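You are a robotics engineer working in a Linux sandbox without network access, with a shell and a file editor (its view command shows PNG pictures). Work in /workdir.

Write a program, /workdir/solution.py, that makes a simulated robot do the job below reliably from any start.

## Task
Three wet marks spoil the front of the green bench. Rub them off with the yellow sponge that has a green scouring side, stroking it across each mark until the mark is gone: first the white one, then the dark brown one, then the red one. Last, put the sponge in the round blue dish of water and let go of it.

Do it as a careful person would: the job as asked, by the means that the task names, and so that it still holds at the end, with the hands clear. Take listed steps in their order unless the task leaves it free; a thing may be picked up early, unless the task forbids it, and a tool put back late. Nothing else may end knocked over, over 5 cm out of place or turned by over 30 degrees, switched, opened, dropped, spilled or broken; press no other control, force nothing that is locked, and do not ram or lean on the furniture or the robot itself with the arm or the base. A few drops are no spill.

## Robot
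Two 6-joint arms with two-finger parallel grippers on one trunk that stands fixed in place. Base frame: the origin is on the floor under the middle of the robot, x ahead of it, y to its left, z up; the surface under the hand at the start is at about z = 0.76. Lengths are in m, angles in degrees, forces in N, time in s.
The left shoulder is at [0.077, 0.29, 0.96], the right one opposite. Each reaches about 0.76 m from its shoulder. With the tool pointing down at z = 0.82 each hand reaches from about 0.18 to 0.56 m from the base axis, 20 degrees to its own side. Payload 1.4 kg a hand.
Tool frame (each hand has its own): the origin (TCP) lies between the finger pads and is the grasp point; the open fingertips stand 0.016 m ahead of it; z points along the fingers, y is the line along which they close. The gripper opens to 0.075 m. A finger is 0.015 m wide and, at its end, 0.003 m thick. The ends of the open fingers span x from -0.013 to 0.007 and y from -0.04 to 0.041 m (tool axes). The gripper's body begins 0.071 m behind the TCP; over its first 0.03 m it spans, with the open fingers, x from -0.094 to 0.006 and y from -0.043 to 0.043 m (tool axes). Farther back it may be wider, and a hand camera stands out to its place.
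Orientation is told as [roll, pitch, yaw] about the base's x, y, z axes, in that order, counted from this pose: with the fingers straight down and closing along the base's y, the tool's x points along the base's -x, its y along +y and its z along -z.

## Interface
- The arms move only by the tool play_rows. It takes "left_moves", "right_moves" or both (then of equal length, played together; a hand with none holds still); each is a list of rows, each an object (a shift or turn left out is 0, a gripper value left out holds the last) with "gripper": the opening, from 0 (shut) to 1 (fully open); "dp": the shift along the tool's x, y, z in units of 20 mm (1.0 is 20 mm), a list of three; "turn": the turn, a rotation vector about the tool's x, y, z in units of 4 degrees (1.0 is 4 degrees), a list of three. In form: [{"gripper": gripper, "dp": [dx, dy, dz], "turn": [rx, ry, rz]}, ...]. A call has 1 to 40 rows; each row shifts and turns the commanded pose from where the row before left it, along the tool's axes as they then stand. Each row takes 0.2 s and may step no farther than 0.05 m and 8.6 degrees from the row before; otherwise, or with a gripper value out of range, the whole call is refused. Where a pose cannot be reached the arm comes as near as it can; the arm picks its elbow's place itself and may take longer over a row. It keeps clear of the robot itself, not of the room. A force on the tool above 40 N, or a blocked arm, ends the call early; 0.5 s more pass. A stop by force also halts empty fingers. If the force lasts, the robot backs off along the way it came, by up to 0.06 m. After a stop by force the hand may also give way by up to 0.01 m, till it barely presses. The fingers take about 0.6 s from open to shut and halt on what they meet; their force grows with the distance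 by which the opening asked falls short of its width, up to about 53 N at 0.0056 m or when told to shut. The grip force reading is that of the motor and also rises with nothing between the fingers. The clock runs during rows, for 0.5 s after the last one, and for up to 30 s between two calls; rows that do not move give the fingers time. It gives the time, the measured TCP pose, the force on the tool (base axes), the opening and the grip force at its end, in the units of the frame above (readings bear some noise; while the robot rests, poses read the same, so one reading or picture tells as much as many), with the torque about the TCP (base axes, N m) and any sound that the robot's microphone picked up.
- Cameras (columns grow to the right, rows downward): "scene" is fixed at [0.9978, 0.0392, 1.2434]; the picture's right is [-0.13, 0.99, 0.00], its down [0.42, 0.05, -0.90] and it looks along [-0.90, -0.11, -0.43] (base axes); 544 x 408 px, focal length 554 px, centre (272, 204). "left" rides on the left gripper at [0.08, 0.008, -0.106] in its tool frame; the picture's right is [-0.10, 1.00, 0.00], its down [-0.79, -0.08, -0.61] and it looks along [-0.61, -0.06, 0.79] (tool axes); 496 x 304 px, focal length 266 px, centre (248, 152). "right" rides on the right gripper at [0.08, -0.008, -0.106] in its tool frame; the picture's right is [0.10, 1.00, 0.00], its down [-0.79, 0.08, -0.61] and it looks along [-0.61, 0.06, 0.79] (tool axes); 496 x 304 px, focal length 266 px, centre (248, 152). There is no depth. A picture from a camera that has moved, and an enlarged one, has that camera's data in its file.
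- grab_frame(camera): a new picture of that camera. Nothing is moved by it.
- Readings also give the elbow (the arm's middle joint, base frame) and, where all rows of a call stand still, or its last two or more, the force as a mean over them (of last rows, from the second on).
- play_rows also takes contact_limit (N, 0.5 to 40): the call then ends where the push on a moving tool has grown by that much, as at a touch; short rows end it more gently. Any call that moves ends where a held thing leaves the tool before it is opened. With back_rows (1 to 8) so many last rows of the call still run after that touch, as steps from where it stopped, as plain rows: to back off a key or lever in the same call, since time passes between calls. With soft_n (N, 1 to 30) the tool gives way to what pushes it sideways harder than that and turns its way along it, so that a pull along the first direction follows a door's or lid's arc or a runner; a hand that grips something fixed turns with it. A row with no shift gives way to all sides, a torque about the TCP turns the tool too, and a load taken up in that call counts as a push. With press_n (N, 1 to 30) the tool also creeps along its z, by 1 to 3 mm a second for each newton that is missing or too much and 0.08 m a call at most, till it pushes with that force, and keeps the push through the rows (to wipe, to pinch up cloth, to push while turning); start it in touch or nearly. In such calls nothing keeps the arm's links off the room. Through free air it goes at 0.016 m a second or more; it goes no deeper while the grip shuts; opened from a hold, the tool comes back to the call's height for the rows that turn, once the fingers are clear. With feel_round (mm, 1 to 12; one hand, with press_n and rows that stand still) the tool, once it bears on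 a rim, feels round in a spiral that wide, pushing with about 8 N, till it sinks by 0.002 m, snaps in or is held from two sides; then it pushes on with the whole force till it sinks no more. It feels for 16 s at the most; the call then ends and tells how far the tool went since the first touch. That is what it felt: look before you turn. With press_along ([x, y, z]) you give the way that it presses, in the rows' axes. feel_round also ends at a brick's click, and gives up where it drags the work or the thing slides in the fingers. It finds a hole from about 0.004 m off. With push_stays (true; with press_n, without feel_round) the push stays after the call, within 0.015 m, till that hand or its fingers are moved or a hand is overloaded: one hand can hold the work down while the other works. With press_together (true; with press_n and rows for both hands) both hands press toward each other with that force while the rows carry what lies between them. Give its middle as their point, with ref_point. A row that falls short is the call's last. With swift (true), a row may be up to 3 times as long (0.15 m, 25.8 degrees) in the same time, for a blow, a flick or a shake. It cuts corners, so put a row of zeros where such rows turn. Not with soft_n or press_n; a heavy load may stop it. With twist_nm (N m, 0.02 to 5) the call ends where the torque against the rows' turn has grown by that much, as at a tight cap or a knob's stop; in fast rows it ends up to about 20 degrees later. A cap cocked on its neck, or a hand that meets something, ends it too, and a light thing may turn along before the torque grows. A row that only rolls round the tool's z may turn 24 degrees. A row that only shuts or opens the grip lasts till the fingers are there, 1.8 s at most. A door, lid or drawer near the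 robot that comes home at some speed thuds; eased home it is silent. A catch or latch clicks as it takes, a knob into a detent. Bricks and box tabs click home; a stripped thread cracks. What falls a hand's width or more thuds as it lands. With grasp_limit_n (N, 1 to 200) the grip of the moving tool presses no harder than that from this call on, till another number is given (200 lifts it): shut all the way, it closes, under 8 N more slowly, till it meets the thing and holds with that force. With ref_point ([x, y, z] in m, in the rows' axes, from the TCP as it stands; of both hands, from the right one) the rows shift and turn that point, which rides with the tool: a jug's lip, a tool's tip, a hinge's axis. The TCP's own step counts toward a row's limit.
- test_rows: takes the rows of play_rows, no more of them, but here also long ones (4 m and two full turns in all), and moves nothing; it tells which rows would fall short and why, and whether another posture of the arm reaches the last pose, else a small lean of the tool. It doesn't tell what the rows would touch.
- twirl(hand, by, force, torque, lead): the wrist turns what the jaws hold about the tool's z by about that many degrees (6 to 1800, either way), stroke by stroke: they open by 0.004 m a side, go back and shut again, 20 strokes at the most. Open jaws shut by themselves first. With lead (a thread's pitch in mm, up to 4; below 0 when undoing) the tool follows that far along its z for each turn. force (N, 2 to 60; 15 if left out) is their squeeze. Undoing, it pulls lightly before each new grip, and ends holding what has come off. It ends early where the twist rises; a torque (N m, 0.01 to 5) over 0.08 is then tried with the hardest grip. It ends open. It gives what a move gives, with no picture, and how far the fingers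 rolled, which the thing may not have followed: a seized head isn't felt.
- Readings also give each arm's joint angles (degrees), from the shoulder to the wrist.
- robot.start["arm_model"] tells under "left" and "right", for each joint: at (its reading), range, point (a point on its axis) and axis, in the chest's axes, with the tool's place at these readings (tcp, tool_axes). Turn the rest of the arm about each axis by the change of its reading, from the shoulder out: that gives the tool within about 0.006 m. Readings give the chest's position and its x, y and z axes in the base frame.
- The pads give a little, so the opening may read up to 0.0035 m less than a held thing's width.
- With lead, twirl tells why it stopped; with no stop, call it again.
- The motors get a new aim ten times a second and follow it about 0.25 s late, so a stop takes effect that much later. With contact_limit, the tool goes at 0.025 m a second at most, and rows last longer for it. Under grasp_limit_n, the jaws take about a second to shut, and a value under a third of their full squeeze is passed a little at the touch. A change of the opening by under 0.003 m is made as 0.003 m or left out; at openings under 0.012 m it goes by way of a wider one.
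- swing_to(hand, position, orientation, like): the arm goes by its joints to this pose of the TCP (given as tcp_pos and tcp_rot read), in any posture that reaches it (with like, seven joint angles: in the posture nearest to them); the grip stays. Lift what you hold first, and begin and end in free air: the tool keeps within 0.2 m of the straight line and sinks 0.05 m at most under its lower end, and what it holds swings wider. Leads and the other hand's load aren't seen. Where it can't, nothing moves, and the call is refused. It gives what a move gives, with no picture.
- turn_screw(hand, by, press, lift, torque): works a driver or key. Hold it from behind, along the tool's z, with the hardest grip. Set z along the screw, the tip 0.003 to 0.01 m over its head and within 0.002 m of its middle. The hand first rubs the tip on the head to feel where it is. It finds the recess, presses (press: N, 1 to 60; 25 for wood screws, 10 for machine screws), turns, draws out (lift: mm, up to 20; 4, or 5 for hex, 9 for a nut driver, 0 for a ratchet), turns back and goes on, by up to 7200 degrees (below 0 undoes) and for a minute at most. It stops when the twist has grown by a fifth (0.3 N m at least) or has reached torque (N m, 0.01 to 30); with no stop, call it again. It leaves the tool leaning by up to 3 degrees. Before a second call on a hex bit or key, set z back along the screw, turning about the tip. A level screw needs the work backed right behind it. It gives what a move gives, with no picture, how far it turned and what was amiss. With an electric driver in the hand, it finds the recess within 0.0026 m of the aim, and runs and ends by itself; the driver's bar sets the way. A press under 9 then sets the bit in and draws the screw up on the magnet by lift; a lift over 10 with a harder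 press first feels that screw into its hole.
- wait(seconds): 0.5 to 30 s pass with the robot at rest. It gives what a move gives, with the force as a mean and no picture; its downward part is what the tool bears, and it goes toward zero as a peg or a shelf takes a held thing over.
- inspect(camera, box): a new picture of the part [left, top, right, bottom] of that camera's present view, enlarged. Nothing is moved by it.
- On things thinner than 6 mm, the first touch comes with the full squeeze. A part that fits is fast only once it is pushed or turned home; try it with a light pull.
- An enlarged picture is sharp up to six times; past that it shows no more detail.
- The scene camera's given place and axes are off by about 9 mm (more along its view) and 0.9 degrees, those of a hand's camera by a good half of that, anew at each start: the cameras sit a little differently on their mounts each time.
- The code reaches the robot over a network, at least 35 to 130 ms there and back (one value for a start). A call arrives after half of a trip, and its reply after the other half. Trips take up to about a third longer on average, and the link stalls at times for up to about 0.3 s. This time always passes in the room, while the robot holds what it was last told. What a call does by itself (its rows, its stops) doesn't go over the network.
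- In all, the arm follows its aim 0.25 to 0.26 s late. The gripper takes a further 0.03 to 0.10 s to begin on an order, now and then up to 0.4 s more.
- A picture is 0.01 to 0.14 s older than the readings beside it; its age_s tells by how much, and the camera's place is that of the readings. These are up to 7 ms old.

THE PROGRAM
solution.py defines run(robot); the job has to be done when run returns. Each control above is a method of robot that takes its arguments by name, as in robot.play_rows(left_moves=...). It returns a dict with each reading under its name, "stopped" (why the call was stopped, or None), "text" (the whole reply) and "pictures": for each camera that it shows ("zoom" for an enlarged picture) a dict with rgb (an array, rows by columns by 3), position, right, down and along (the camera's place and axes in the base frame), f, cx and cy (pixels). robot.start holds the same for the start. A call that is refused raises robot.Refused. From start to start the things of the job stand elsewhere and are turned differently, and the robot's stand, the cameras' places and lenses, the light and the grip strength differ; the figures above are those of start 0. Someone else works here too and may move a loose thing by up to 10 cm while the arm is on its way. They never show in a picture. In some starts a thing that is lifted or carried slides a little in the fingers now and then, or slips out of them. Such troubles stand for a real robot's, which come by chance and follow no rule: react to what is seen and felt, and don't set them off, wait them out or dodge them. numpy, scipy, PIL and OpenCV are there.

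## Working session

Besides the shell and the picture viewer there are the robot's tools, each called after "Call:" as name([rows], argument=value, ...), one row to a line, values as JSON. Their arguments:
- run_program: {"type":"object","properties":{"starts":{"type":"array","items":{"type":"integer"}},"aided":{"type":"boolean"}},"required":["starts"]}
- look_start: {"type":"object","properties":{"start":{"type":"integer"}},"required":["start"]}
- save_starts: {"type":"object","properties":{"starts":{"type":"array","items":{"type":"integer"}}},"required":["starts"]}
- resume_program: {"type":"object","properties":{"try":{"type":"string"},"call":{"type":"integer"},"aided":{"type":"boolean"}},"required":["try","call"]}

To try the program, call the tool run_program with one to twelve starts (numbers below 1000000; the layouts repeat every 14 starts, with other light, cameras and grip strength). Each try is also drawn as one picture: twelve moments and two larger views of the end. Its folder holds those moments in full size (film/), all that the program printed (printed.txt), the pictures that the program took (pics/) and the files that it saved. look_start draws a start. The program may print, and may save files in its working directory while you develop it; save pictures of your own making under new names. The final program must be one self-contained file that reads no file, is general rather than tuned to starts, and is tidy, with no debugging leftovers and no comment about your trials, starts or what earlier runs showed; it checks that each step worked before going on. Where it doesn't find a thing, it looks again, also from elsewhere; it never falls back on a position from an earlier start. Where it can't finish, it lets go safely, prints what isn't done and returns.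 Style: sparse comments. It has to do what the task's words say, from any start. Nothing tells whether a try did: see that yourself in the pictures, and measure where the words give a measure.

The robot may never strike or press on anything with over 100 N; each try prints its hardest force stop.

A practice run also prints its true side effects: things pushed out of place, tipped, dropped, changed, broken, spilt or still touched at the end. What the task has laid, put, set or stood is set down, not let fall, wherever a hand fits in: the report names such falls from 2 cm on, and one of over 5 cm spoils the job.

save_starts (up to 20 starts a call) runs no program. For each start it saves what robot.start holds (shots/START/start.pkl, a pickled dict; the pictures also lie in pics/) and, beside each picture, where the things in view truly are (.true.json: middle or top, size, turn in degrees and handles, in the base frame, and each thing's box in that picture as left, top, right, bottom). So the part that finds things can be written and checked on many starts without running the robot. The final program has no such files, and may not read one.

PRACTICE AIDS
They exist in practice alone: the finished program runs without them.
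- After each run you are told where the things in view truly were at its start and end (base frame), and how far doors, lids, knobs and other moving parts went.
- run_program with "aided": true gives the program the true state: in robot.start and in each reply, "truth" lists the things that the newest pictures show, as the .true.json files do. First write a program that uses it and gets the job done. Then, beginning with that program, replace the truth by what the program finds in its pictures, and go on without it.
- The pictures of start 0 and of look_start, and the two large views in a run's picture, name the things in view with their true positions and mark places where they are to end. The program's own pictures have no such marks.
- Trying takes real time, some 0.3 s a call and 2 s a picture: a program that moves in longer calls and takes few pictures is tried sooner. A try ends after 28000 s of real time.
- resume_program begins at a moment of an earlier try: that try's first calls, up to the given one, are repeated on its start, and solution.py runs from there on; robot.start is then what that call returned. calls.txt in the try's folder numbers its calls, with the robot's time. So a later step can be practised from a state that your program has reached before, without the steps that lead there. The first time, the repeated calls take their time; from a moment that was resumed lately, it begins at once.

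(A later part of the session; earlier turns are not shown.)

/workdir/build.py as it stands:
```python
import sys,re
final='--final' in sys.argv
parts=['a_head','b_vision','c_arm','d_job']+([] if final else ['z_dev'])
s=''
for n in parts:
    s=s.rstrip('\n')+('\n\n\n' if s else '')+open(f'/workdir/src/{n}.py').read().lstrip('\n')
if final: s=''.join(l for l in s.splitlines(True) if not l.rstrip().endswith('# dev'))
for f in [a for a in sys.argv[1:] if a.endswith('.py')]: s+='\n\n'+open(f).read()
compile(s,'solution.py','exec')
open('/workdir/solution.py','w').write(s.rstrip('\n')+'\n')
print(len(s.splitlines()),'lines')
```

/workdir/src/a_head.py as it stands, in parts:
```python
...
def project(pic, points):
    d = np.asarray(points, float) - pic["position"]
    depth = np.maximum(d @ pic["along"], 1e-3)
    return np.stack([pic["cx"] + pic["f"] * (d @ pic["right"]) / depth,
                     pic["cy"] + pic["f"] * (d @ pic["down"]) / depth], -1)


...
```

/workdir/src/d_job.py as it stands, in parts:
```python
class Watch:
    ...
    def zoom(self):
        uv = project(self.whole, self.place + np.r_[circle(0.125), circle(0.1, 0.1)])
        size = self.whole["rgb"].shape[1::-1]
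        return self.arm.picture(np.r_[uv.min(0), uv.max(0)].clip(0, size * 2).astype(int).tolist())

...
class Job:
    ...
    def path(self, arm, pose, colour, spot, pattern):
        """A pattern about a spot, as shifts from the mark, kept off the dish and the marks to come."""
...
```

Call:
run_program(starts=[3008,3009,3010,3011,3012,3013,3014,3015,3016,3017,3018,3019])

```text
start 3008: the program ran to its end; ended at 435 s after 358 calls; force stops 0; side effects: none; picture: runs/042_start3008/film.png
truly, at the start (base frame, m): sponge middle [0.538, 0.239, 0.776]; blue water dish middle [0.516, -0.199, 0.787], turned 127.0 degrees
truly, at the end (base frame, m): sponge middle [0.506, -0.187, 0.78]; blue water dish middle [0.516, -0.199, 0.787], turned 127.0 degrees
done: white
done: brown
done: red
done: dish

start 3009: the program ran to its end; ended at 333 s after 274 calls; force stops 0; side effects: none; picture: runs/042_start3009/film.png
truly, at the start (base frame, m): sponge middle [0.462, 0.195, 0.776]; blue water dish middle [0.373, -0.158, 0.787], turned -7.0 degrees
truly, at the end (base frame, m): sponge middle [0.377, -0.157, 0.78]; blue water dish middle [0.373, -0.158, 0.787], turned -7.0 degrees
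done: white
done: brown
done: red
done: dish

start 3010: the program ran to its end; ended at 305 s after 251 calls; force stops 0; side effects: none; picture: runs/042_start3010/film.png
truly, at the start (base frame, m): sponge middle [0.444, 0.137, 0.776]; blue water dish middle [0.368, -0.168, 0.787], turned 0.0 degrees
truly, at the end (base frame, m): sponge middle [0.364, -0.168, 0.78]; blue water dish middle [0.368, -0.168, 0.787], turned 0.0 degrees
done: white
done: brown
done: red
done: dish

start 3011: the program ran to its end; ended at 330 s after 278 calls; force stops 0; side effects: none; picture: runs/042_start3011/film.png
truly, at the start (base frame, m): sponge middle [0.448, 0.219, 0.776]; blue water dish middle [0.351, -0.161, 0.787], turned 25.0 degrees
truly, at the end (base frame, m): sponge middle [0.356, -0.16, 0.78]; blue water dish middle [0.351, -0.162, 0.787], turned 25.0 degrees
done: white
done: brown
done: red
done: dish

start 3012: the program ran to its end; ended at 362 s after 303 calls; force stops 0; side effects: none; picture: runs/042_start3012/film.png
truly, at the start (base frame, m): sponge middle [0.341, 0.137, 0.776]; blue water dish middle [0.585, -0.218, 0.787], turned 24.0 degrees; steel strip middle [0.418, 0.341, 0.761], turned 102.0 degrees; steel strip middle [0.396, 0.374, 0.761], turned 94.0 degrees; steel strip middle [0.431, 0.36, 0.761], turned 109.0 degrees; steel strip middle [0.38, 0.398, 0.761], turned 81.0 degrees; steel strip middle [0.451, 0.386, 0.761], turned 115.0 degrees; steel strip middle [0.523, 0.391, 0.761], turned 37.0 degrees; steel strip middle [0.433, 0.471, 0.761], turned 56.0 degrees; steel strip middle [0.502, 0.452, 0.761], turned 39.0 degrees; steel strip middle [0.535,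 0.43, 0.761], turned 23.0 degrees
truly, at the end (base frame, m): sponge middle [0.585, -0.21, 0.78]; blue water dish middle [0.585, -0.218, 0.787], turned 24.0 degrees; steel strip middle [0.38, 0.398, 0.761], turned 81.0 degrees; steel strip middle [0.396, 0.374, 0.761], turned 94.0 degrees; steel strip middle [0.418, 0.341, 0.761], turned 102.0 degrees; steel strip middle [0.431, 0.36, 0.761], turned 109.0 degrees; steel strip middle [0.451, 0.386, 0.761], turned 115.0 degrees; steel strip middle [0.433, 0.471, 0.761], turned 56.0 degrees; steel strip middle [0.485, 0.473, 0.761], turned 40.0 degrees; steel strip middle [0.502, 0.452, 0.761], turned 39.0 degrees; perforated coating rack middle [0.079, 0.693, 1.189], turned -43.0 degrees; steel strip middle [0.523, 0.391, 0.761], turned 37.0 degrees; steel strip middle [0.427, 0.614, 0.78], turned 17.0 degrees; steel strip middle [0.535, 0.43, 0.761], turned 23.0 degrees; steel strip middle [0.472, 0.606, 0.779], turned -32.0 degrees; steel strip middle [0.476, 0.59, 0.77], turned -105.0 degrees
done: white
done: brown
done: red
done: dish

start 3013: the program ran to its end; ended at 346 s after 286 calls; force stops 0; side effects: none; picture: runs/042_start3013/film.png
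truly, at the start (base frame, m): sponge middle [0.445, 0.256, 0.776]; blue water dish middle [0.395, -0.204, 0.787], turned 124.0 degrees; steel strip middle [0.636, 0.346, 0.761], turned 57.0 degrees; steel strip middle [0.659, 0.349, 0.761], turned 64.0 degrees; steel strip middle [0.645, 0.384, 0.761], turned 49.0 degrees; steel strip middle [0.65, 0.413, 0.761], turned 36.0 degrees
truly, at the end (base frame, m): sponge middle [0.402, -0.204, 0.78]; blue water dish middle [0.395, -0.205, 0.787], turned 124.0 degrees
done: white
done: brown
done: red
done: dish

start 3014: the program ran to its end; ended at 371 s after 310 calls; force stops 0; side effects: none; picture: runs/042_start3014/film.png
truly, at the start (base frame, m): sponge middle [0.566, 0.155, 0.776]; blue water dish middle [0.496, -0.307, 0.787], turned 79.0 degrees
truly, at the end (base frame, m): sponge middle [0.498, -0.305, 0.78]; blue water dish middle [0.5, -0.307, 0.787], turned 79.0 degrees
done: white
done: brown
done: red
done: dish

start 3015: the program ran to its end; ended at 412 s after 348 calls; force stops 0; side effects: none; picture: runs/042_start3015/film.png
truly, at the start (base frame, m): sponge middle [0.511, 0.193, 0.776]; blue water dish middle [0.465, -0.211, 0.787], turned 89.0 degrees
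truly, at the end (base frame, m): sponge middle [0.466, -0.205, 0.78]; blue water dish middle [0.465, -0.211, 0.787], turned 89.0 degrees
done: white
done: brown
done: red
done: dish

start 3016: the program ran to its end; ended at 589 s after 484 calls; force stops 0; side effects: none; picture: runs/042_start3016/film.png
truly, at the start (base frame, m): sponge middle [0.486, 0.213, 0.776]; blue water dish middle [0.457, -0.235, 0.787], turned 154.0 degrees
truly, at the end (base frame, m): sponge middle [0.456, -0.226, 0.78]; blue water dish middle [0.457, -0.235, 0.787], turned 154.0 degrees
done: white
done: brown
done: red
done: dish

start 3017: the program ran to its end; ended at 287 s after 249 calls; force stops 0; side effects: none; picture: runs/042_start3017/film.png
truly, at the start (base frame, m): sponge middle [0.504, 0.185, 0.776]; blue water dish middle [0.391, -0.133, 0.787], turned -170.0 degrees
truly, at the end (base frame, m): sponge middle [0.389, -0.136, 0.78]; blue water dish middle [0.393, -0.135, 0.787], turned -170.0 degrees
done: white
done: brown
done: red
done: dish

start 3018: the program ran to its end; ended at 394 s after 312 calls; force stops 0; side effects: none; picture: runs/042_start3018/film.png
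truly, at the start (base frame, m): sponge middle [0.56, 0.167, 0.776]; blue water dish middle [0.501, -0.302, 0.787], turned 63.0 degrees
truly, at the end (base frame, m): sponge middle [0.509, -0.296, 0.78]; blue water dish middle [0.505, -0.302, 0.787], turned 62.0 degrees
done: white
done: brown
done: red
done: dish

start 3019: the program ran to its end; ended at 431 s after 344 calls; force stops 0; side effects: none; picture: runs/042_start3019/film.png
truly, at the start (base frame, m): sponge middle [0.503, 0.236, 0.776]; blue water dish middle [0.423, -0.198, 0.787], turned -51.0 degrees; steel strip middle [0.686, 0.346, 0.761], turned 57.0 degrees
truly, at the end (base frame, m): sponge middle [0.428, -0.198, 0.78]; blue water dish middle [0.424, -0.2, 0.787], turned -51.0 degrees
done: white
done: brown
done: red
done: dish
```

```bash
cd /workdir && python dev/check.py /tmp/chkA.png 042_start3008 042_start3009 042_start3010 042_start3011 && python dev/check.py /tmp/chkB.png 042_start3012 042_start3013 042_start3014 042_start3015 && python dev/check.py /tmp/chkC.png 042_start3016 042_start3017 042_start3018 042_start3019
```

```text
(no output)
```

View /tmp/chkA.png

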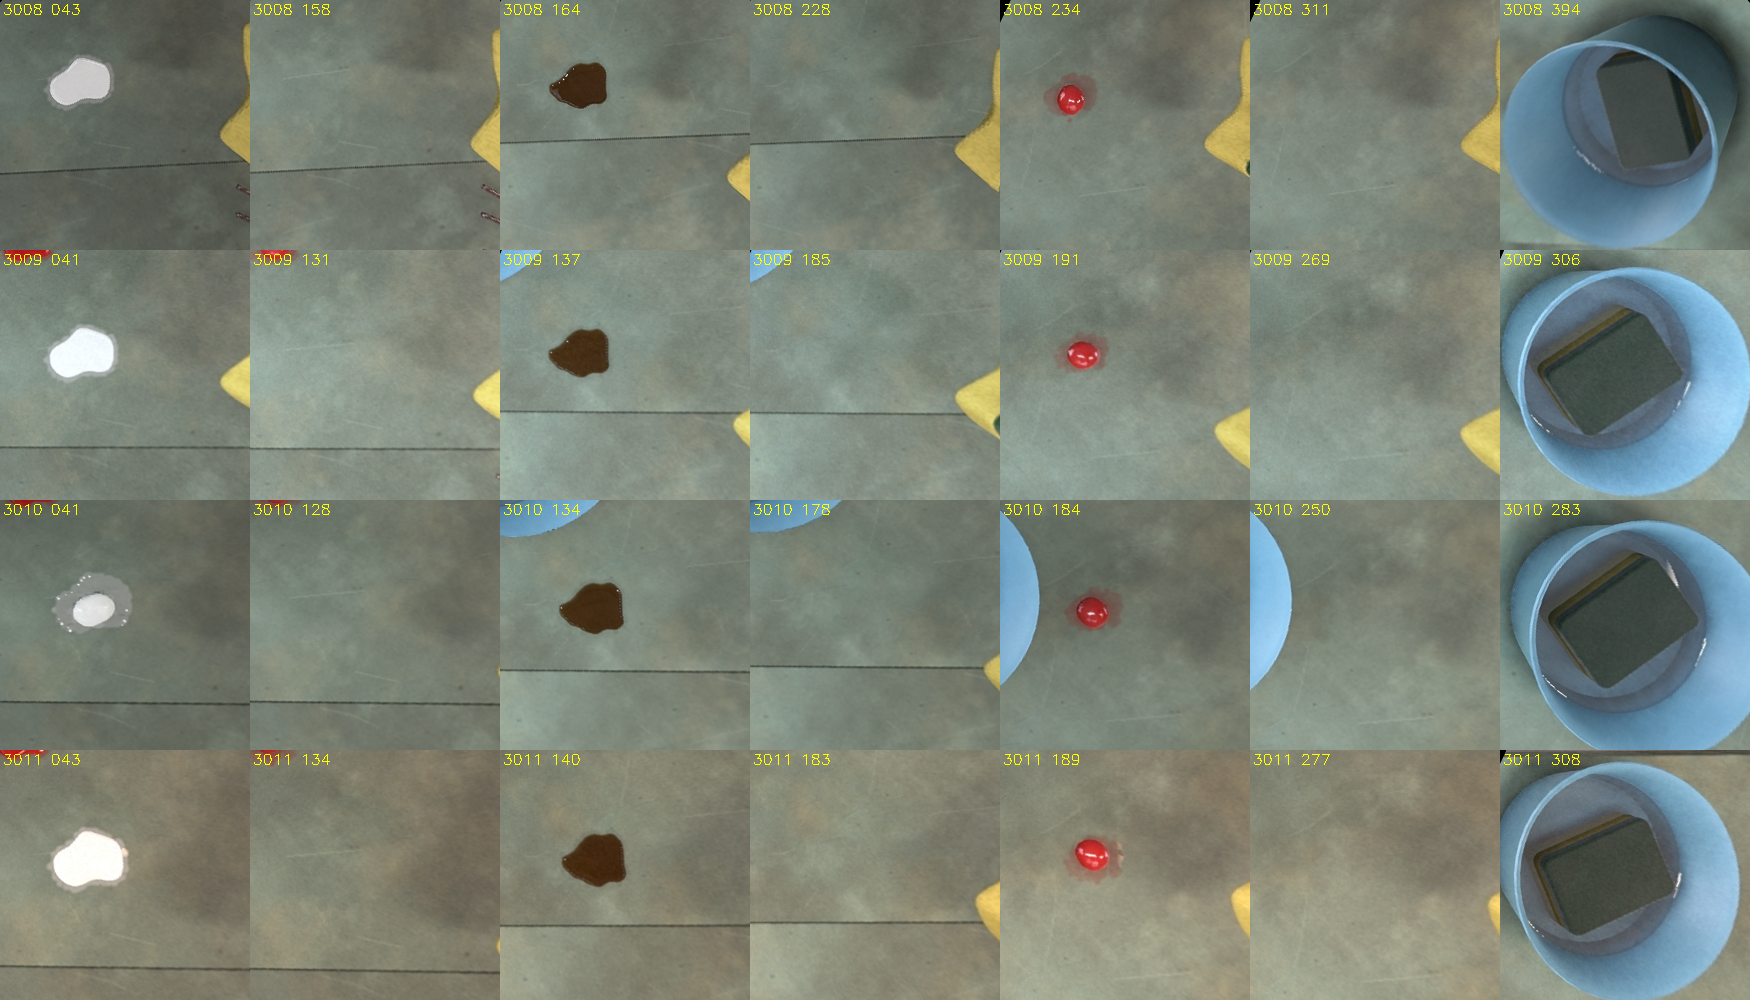

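View /tmp/chkB.png

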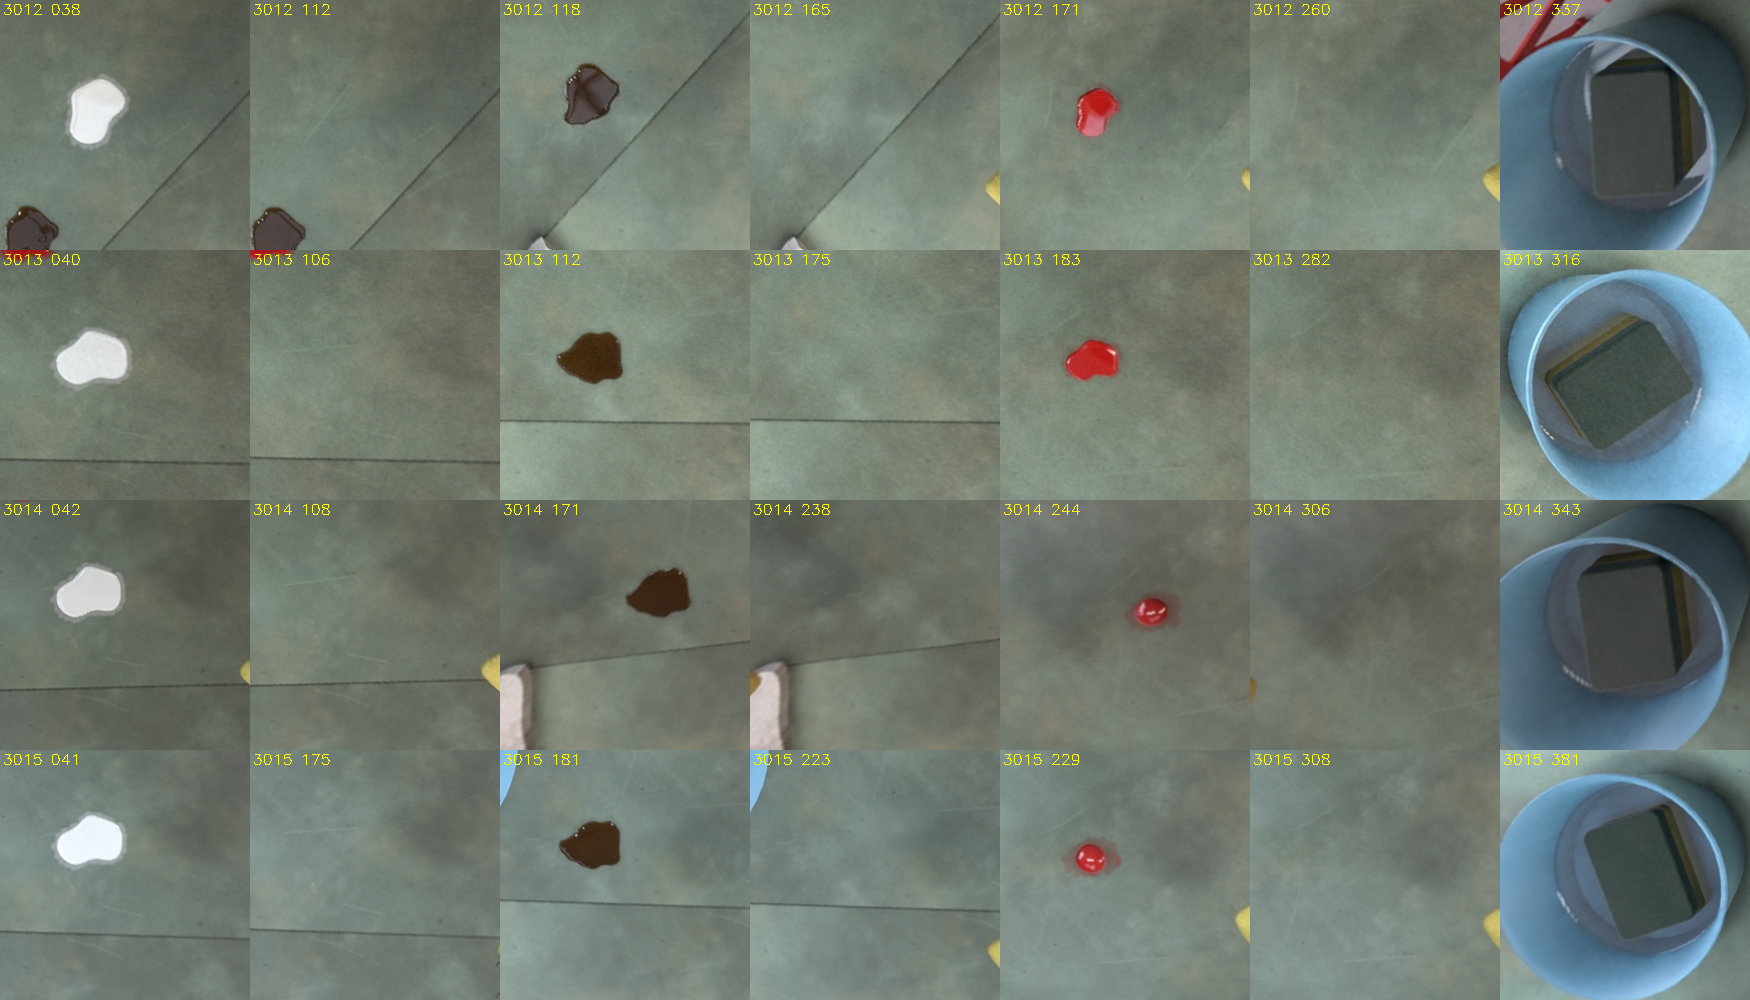

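View /tmp/chkC.png

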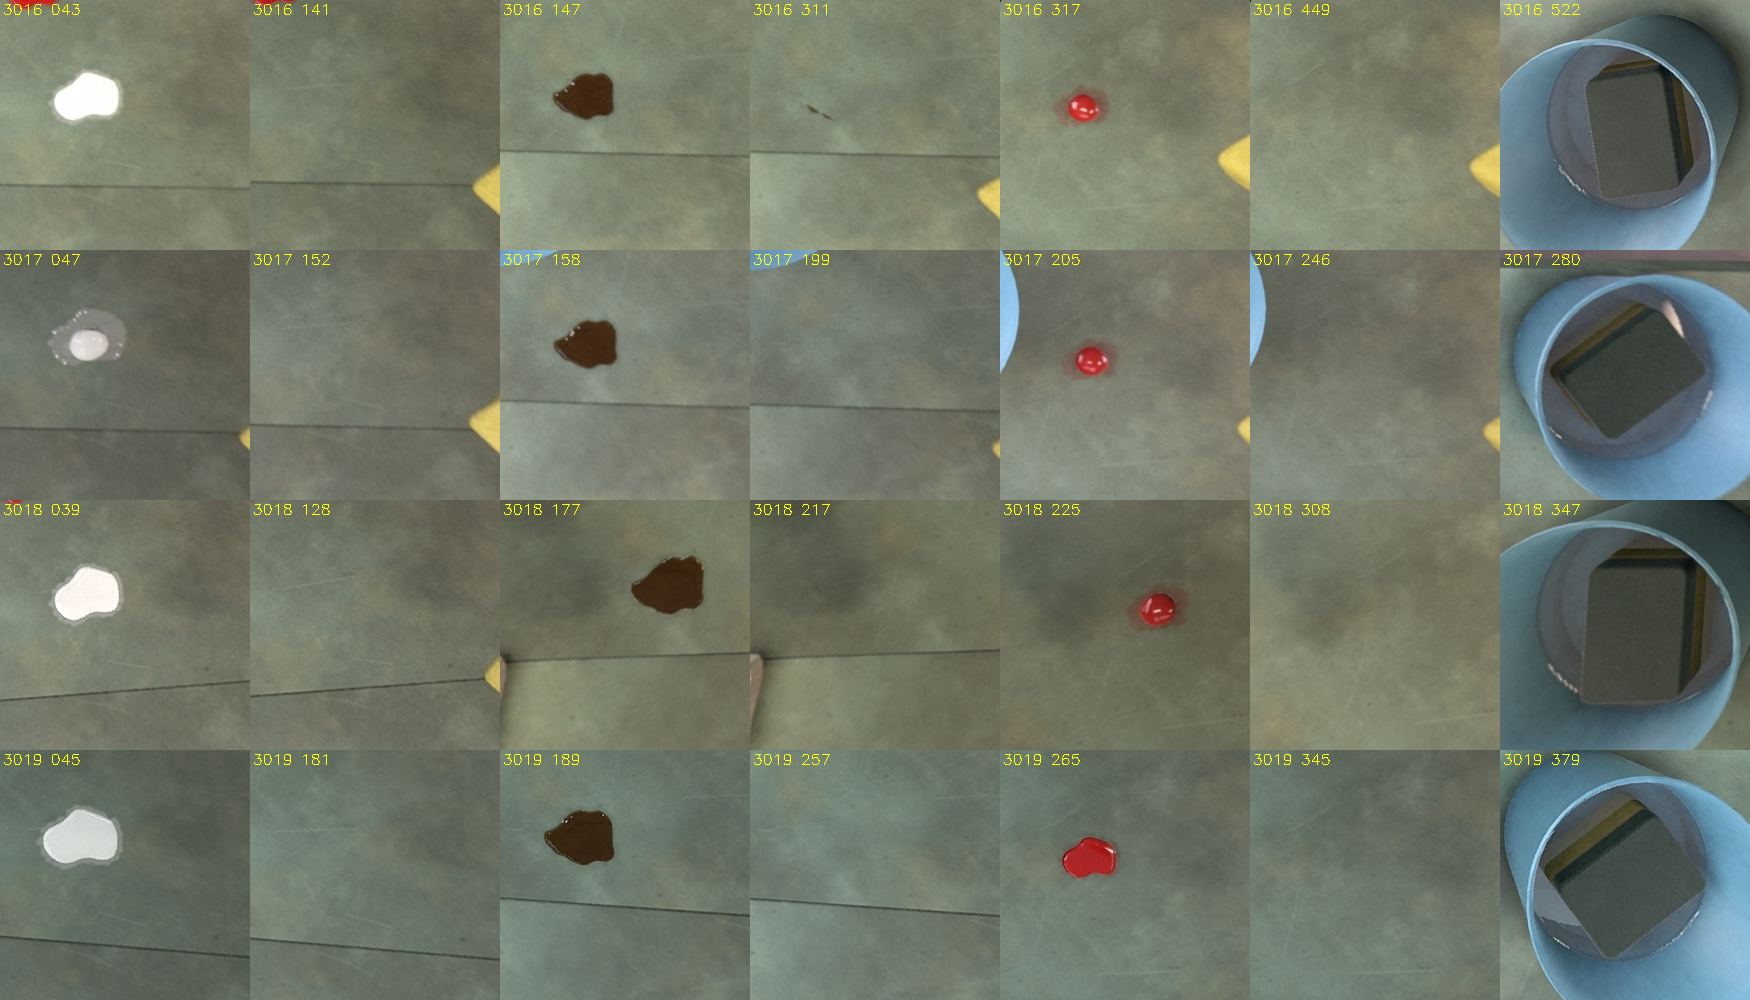

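View /workdir/runs/042_start3016/film.png

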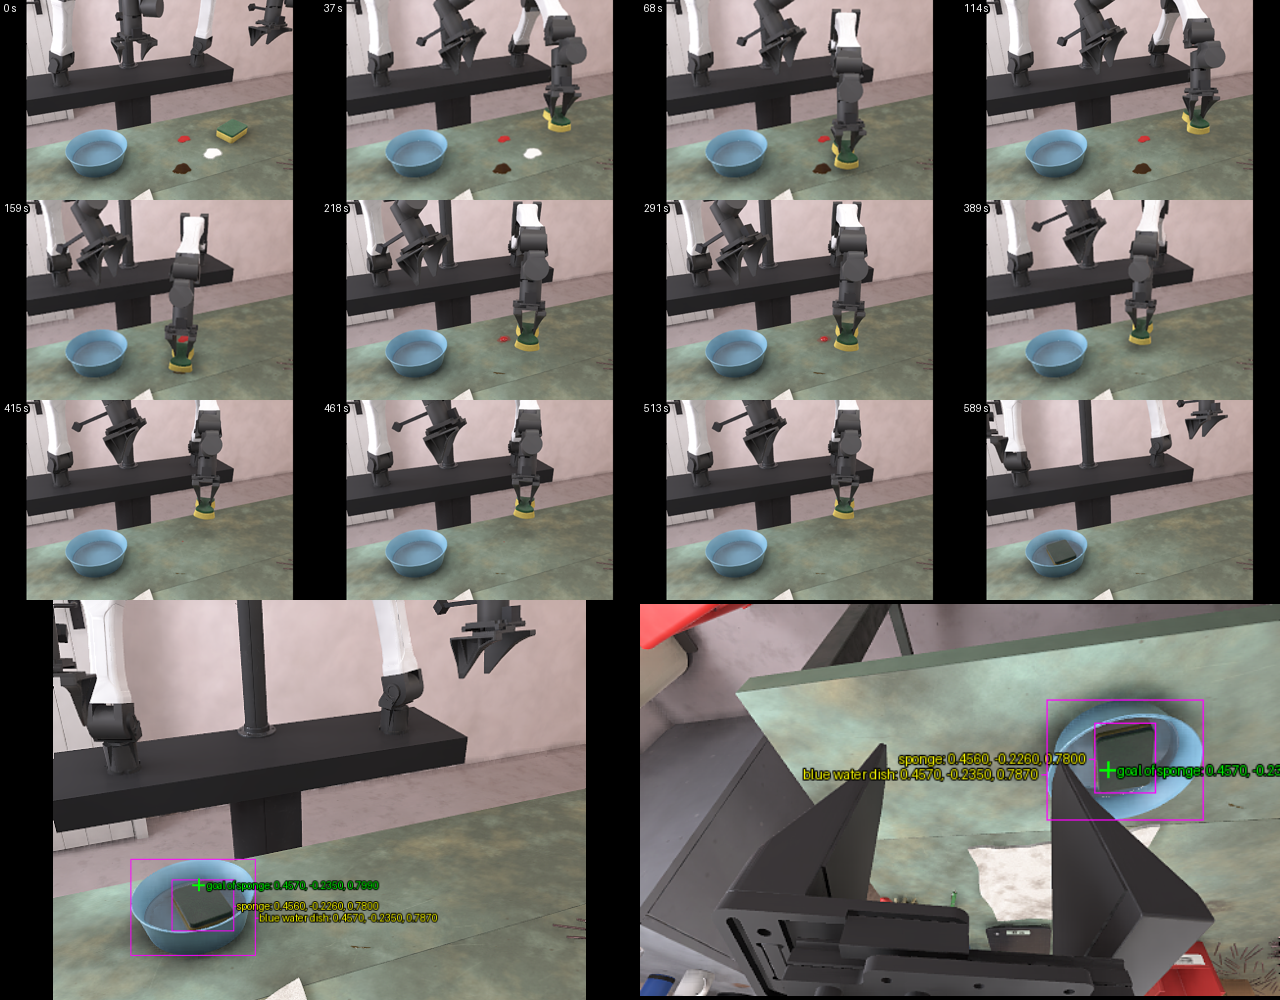

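```bash
cd /workdir && cat > dev/series.py <<'E'
"""All zoom pictures of a run between two numbers, as top-down patches."""
import sys,glob,json,os,cv2,numpy as np
from PIL import Image
def load(p):
    j=json.load(open(p[:-4]+'.json')); d={k:np.array(v) if isinstance(v,list) else v for k,v in j.items()}
    d['rgb']=np.array(Image.open(p).convert('RGB')); return d
def project(pic,P):
    d=P-pic['position']; z=np.maximum(d@pic['along'],1e-3)
    return np.stack([pic['cx']+pic['f']*(d@pic['right'])/z,pic['cy']+pic['f']*(d@pic['down'])/z],-1)
out,d,a,b=sys.argv[1],sys.argv[2],int(sys.argv[3]),int(sys.argv[4])
F=[p for p in sorted(glob.glob(f'runs/{d}/pics/*zoom.png')) if a<=int(os.path.basename(p).split('_')[0])<=b]
ims=[]
for p in F:
    pic=load(p); h,w=pic['rgb'].shape[:2]
    r=pic['along']+((w/2-pic['cx'])*pic['right']+(h*.56-pic['cy'])*pic['down'])/pic['f']
    c=pic['position']+r*(0.76-pic['position'][2])/r[2]
    x,y=np.meshgrid(np.linspace(-.11,.11,250),np.linspace(-.11,.11,250),indexing='ij')
    uv=(project(pic,np.stack([x+c[0],y+c[1],x*0+.76],-1))-.5).astype(np.float32)
    im=cv2.remap(pic['rgb'],uv[...,0],uv[...,1],cv2.INTER_LINEAR)[...,::-1].copy()
    cv2.putText(im,os.path.basename(p)[:3],(2,14),0,.5,(0,255,255),1); ims.append(im)
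ims+=[ims[0]*0]*(-len(ims)%7)
cv2.imwrite(out,np.vstack([np.hstack(ims[i:i+7]) for i in range(0,len(ims),7)]))
E
python dev/series.py /tmp/ser.png 042_start3016 147 311
```

```text
(no output)
```

View /tmp/ser.png

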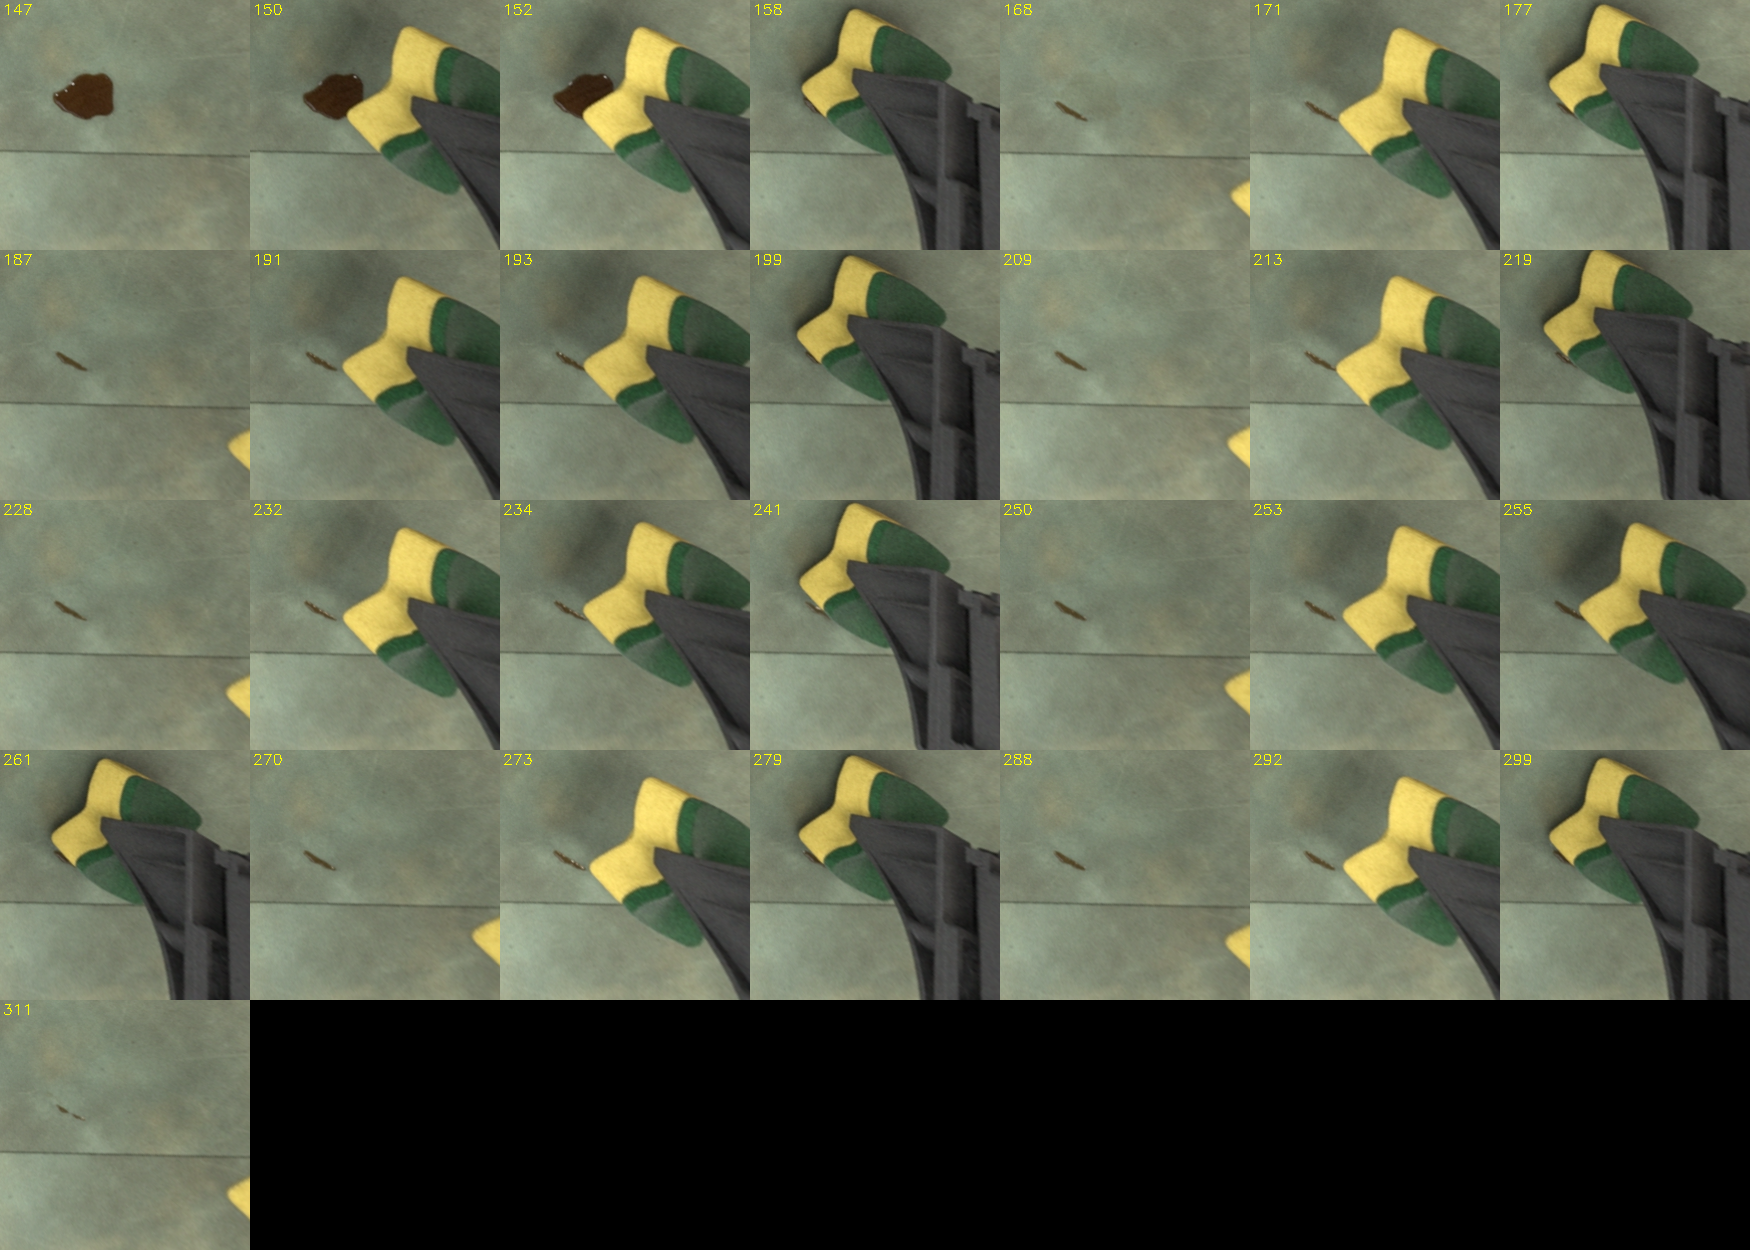

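```bash
cd /workdir && python build.py && grep -n "# dev" src/d_job.py | cut -c1-220 && cat dev/strokes.py | head -40
```

```text
1411 lines
21:        patch = Patch(self.zoom(), (x - 0.1, x + 0.1, y - 0.1, y + 0.1), 0.001)  # dev
22:        dev_patch("", patch)  # dev
23:        return patch  # dev
47:            dev_state(self)  # dev
56:                dev("TROUBLE", trouble)  # dev
114:            dev_seen({})  # dev
116:            dev("survey", places)  # dev
128:        dev_seen({})  # dev
131:            dev("dish shifted", seen - before)  # dev
209:        dev("share", [(n, h.side, round(strains[h, n], 2), round(strains[self.other(h), n], 2)) for h, n in zip(hands, names)])  # dev
236:        dev("pick", arm.side, sponge.lie, sponge.place, sponge.yaw, ease, grasp)  # dev
247:        dev_truth("gripped", arm)  # dev
271:        dev("nudge", swing, tilt, track[0], track[-1])  # dev
288:                dev("servo", stage, attempt, turn(yaw=-grasp[5]) @ shift)  # dev
310:        dev("refit", fit.centre, angles(fit.axes), round(fit.match, 2), round(fit.seen, 2), round(fit.cost, 2), fit.sound)  # dev
317:            dev_truth("lost", arm)  # dev
324:        dev("overlap", round(same, 2), arm.squeeze, arm.width)  # dev
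346:            dev("lowering", arm.pose[2], behind, lag, level, DEV["reply"][arm.side + "_force"])  # dev
351:        dev_truth("touch", arm)  # dev
365:            dev_truth("release", arm)  # dev
415:        dev("lay down", pose)  # dev
437:        dev("miss", turn(yaw=-arm.pose[5]) @ (target - seen))  # dev
547:        dev("stroke", kind, turn(yaw=-goal[5]) @ (arm.pose - goal)[:3], arm.pose[3:] - goal[3:], lead, arm.squeeze, DEV["reply"][arm.side + "_force"], ran)  # dev
584:        dev_truth("hover", arm)  # dev
601:    dev_start(robot)  # dev
603:    try:  # dev
604:        job.do()  # dev
605:        job.leave()  # dev
606:    finally:  # dev
607:        dev_end(job)  # dev
608:    return print("not done:", job.todo) if job.todo else None  # dev
import sys,re,numpy as np
def arr(s): return np.array(s.replace(',',' ').split(),float)
for d in sys.argv[1:]:
    hold=None; H=[]
    for l in open(d+'/log.txt'):
        m=re.search(r'(gripped|touch) (\w+) \[(.*?)\].*rel \[(.*?)\]',l)
        if m:
            if m.group(1)=='gripped': hold={'side':m.group(2),'tilt':arr(m.group(3))[4],'rel':[],'f':[],'lag':[],'fb':[]}; H.append(hold)
            hold['rel'].append(arr(m.group(4)))
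        m=re.search(r'stroke (\d) \[(.*?)\] \[(.*?)\] \[(.*?)\] (\S+) \[(.*?)\]',l)
        if m:
            f=np.linalg.norm(arr(m.group(6)))
            if m.group(1)=='0': hold['f'].append(f); hold['lag'].append(-arr(m.group(2))[0])
            else: hold['fb'].append(f)
    for h in H:
        r=np.array(h['rel'])*1000
        print(d[5:].ljust(14),h['side'].ljust(5),f"tilt {h['tilt']:5.1f} relz first {r[0,2]:5.1f} last {r[-1,2]:5.1f} relx {r[0,0]:5.1f} {r[-1,0]:5.1f} jump {np.abs(np.diff(r,axis=0)).max() if len(r)>1 else 0:4.1f}",
              f"fwd F med {np.median(h['f']):4.1f} max {max(h['f']):4.1f} lag med {1000*np.median(h['lag']):4.1f} max {1000*max(h['lag']):4.1f} other F max {max(h['fb']):4.1f}" if h['f'] else '')
```

Call:
run_program(starts=[3016], aided=true)

```text
start 3016: the program ran to its end; ended at 421 s after 369 calls; force stops 0; side effects: none; picture: runs/043_start3016/film.png
truly, at the start (base frame, m): sponge middle [0.486, 0.213, 0.776]; blue water dish middle [0.457, -0.235, 0.787], turned 154.0 degrees
truly, at the end (base frame, m): sponge middle [0.458, -0.232, 0.78]; blue water dish middle [0.458, -0.235, 0.787], turned 154.0 degrees
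done: white
done: brown
done: red
done: dish
```

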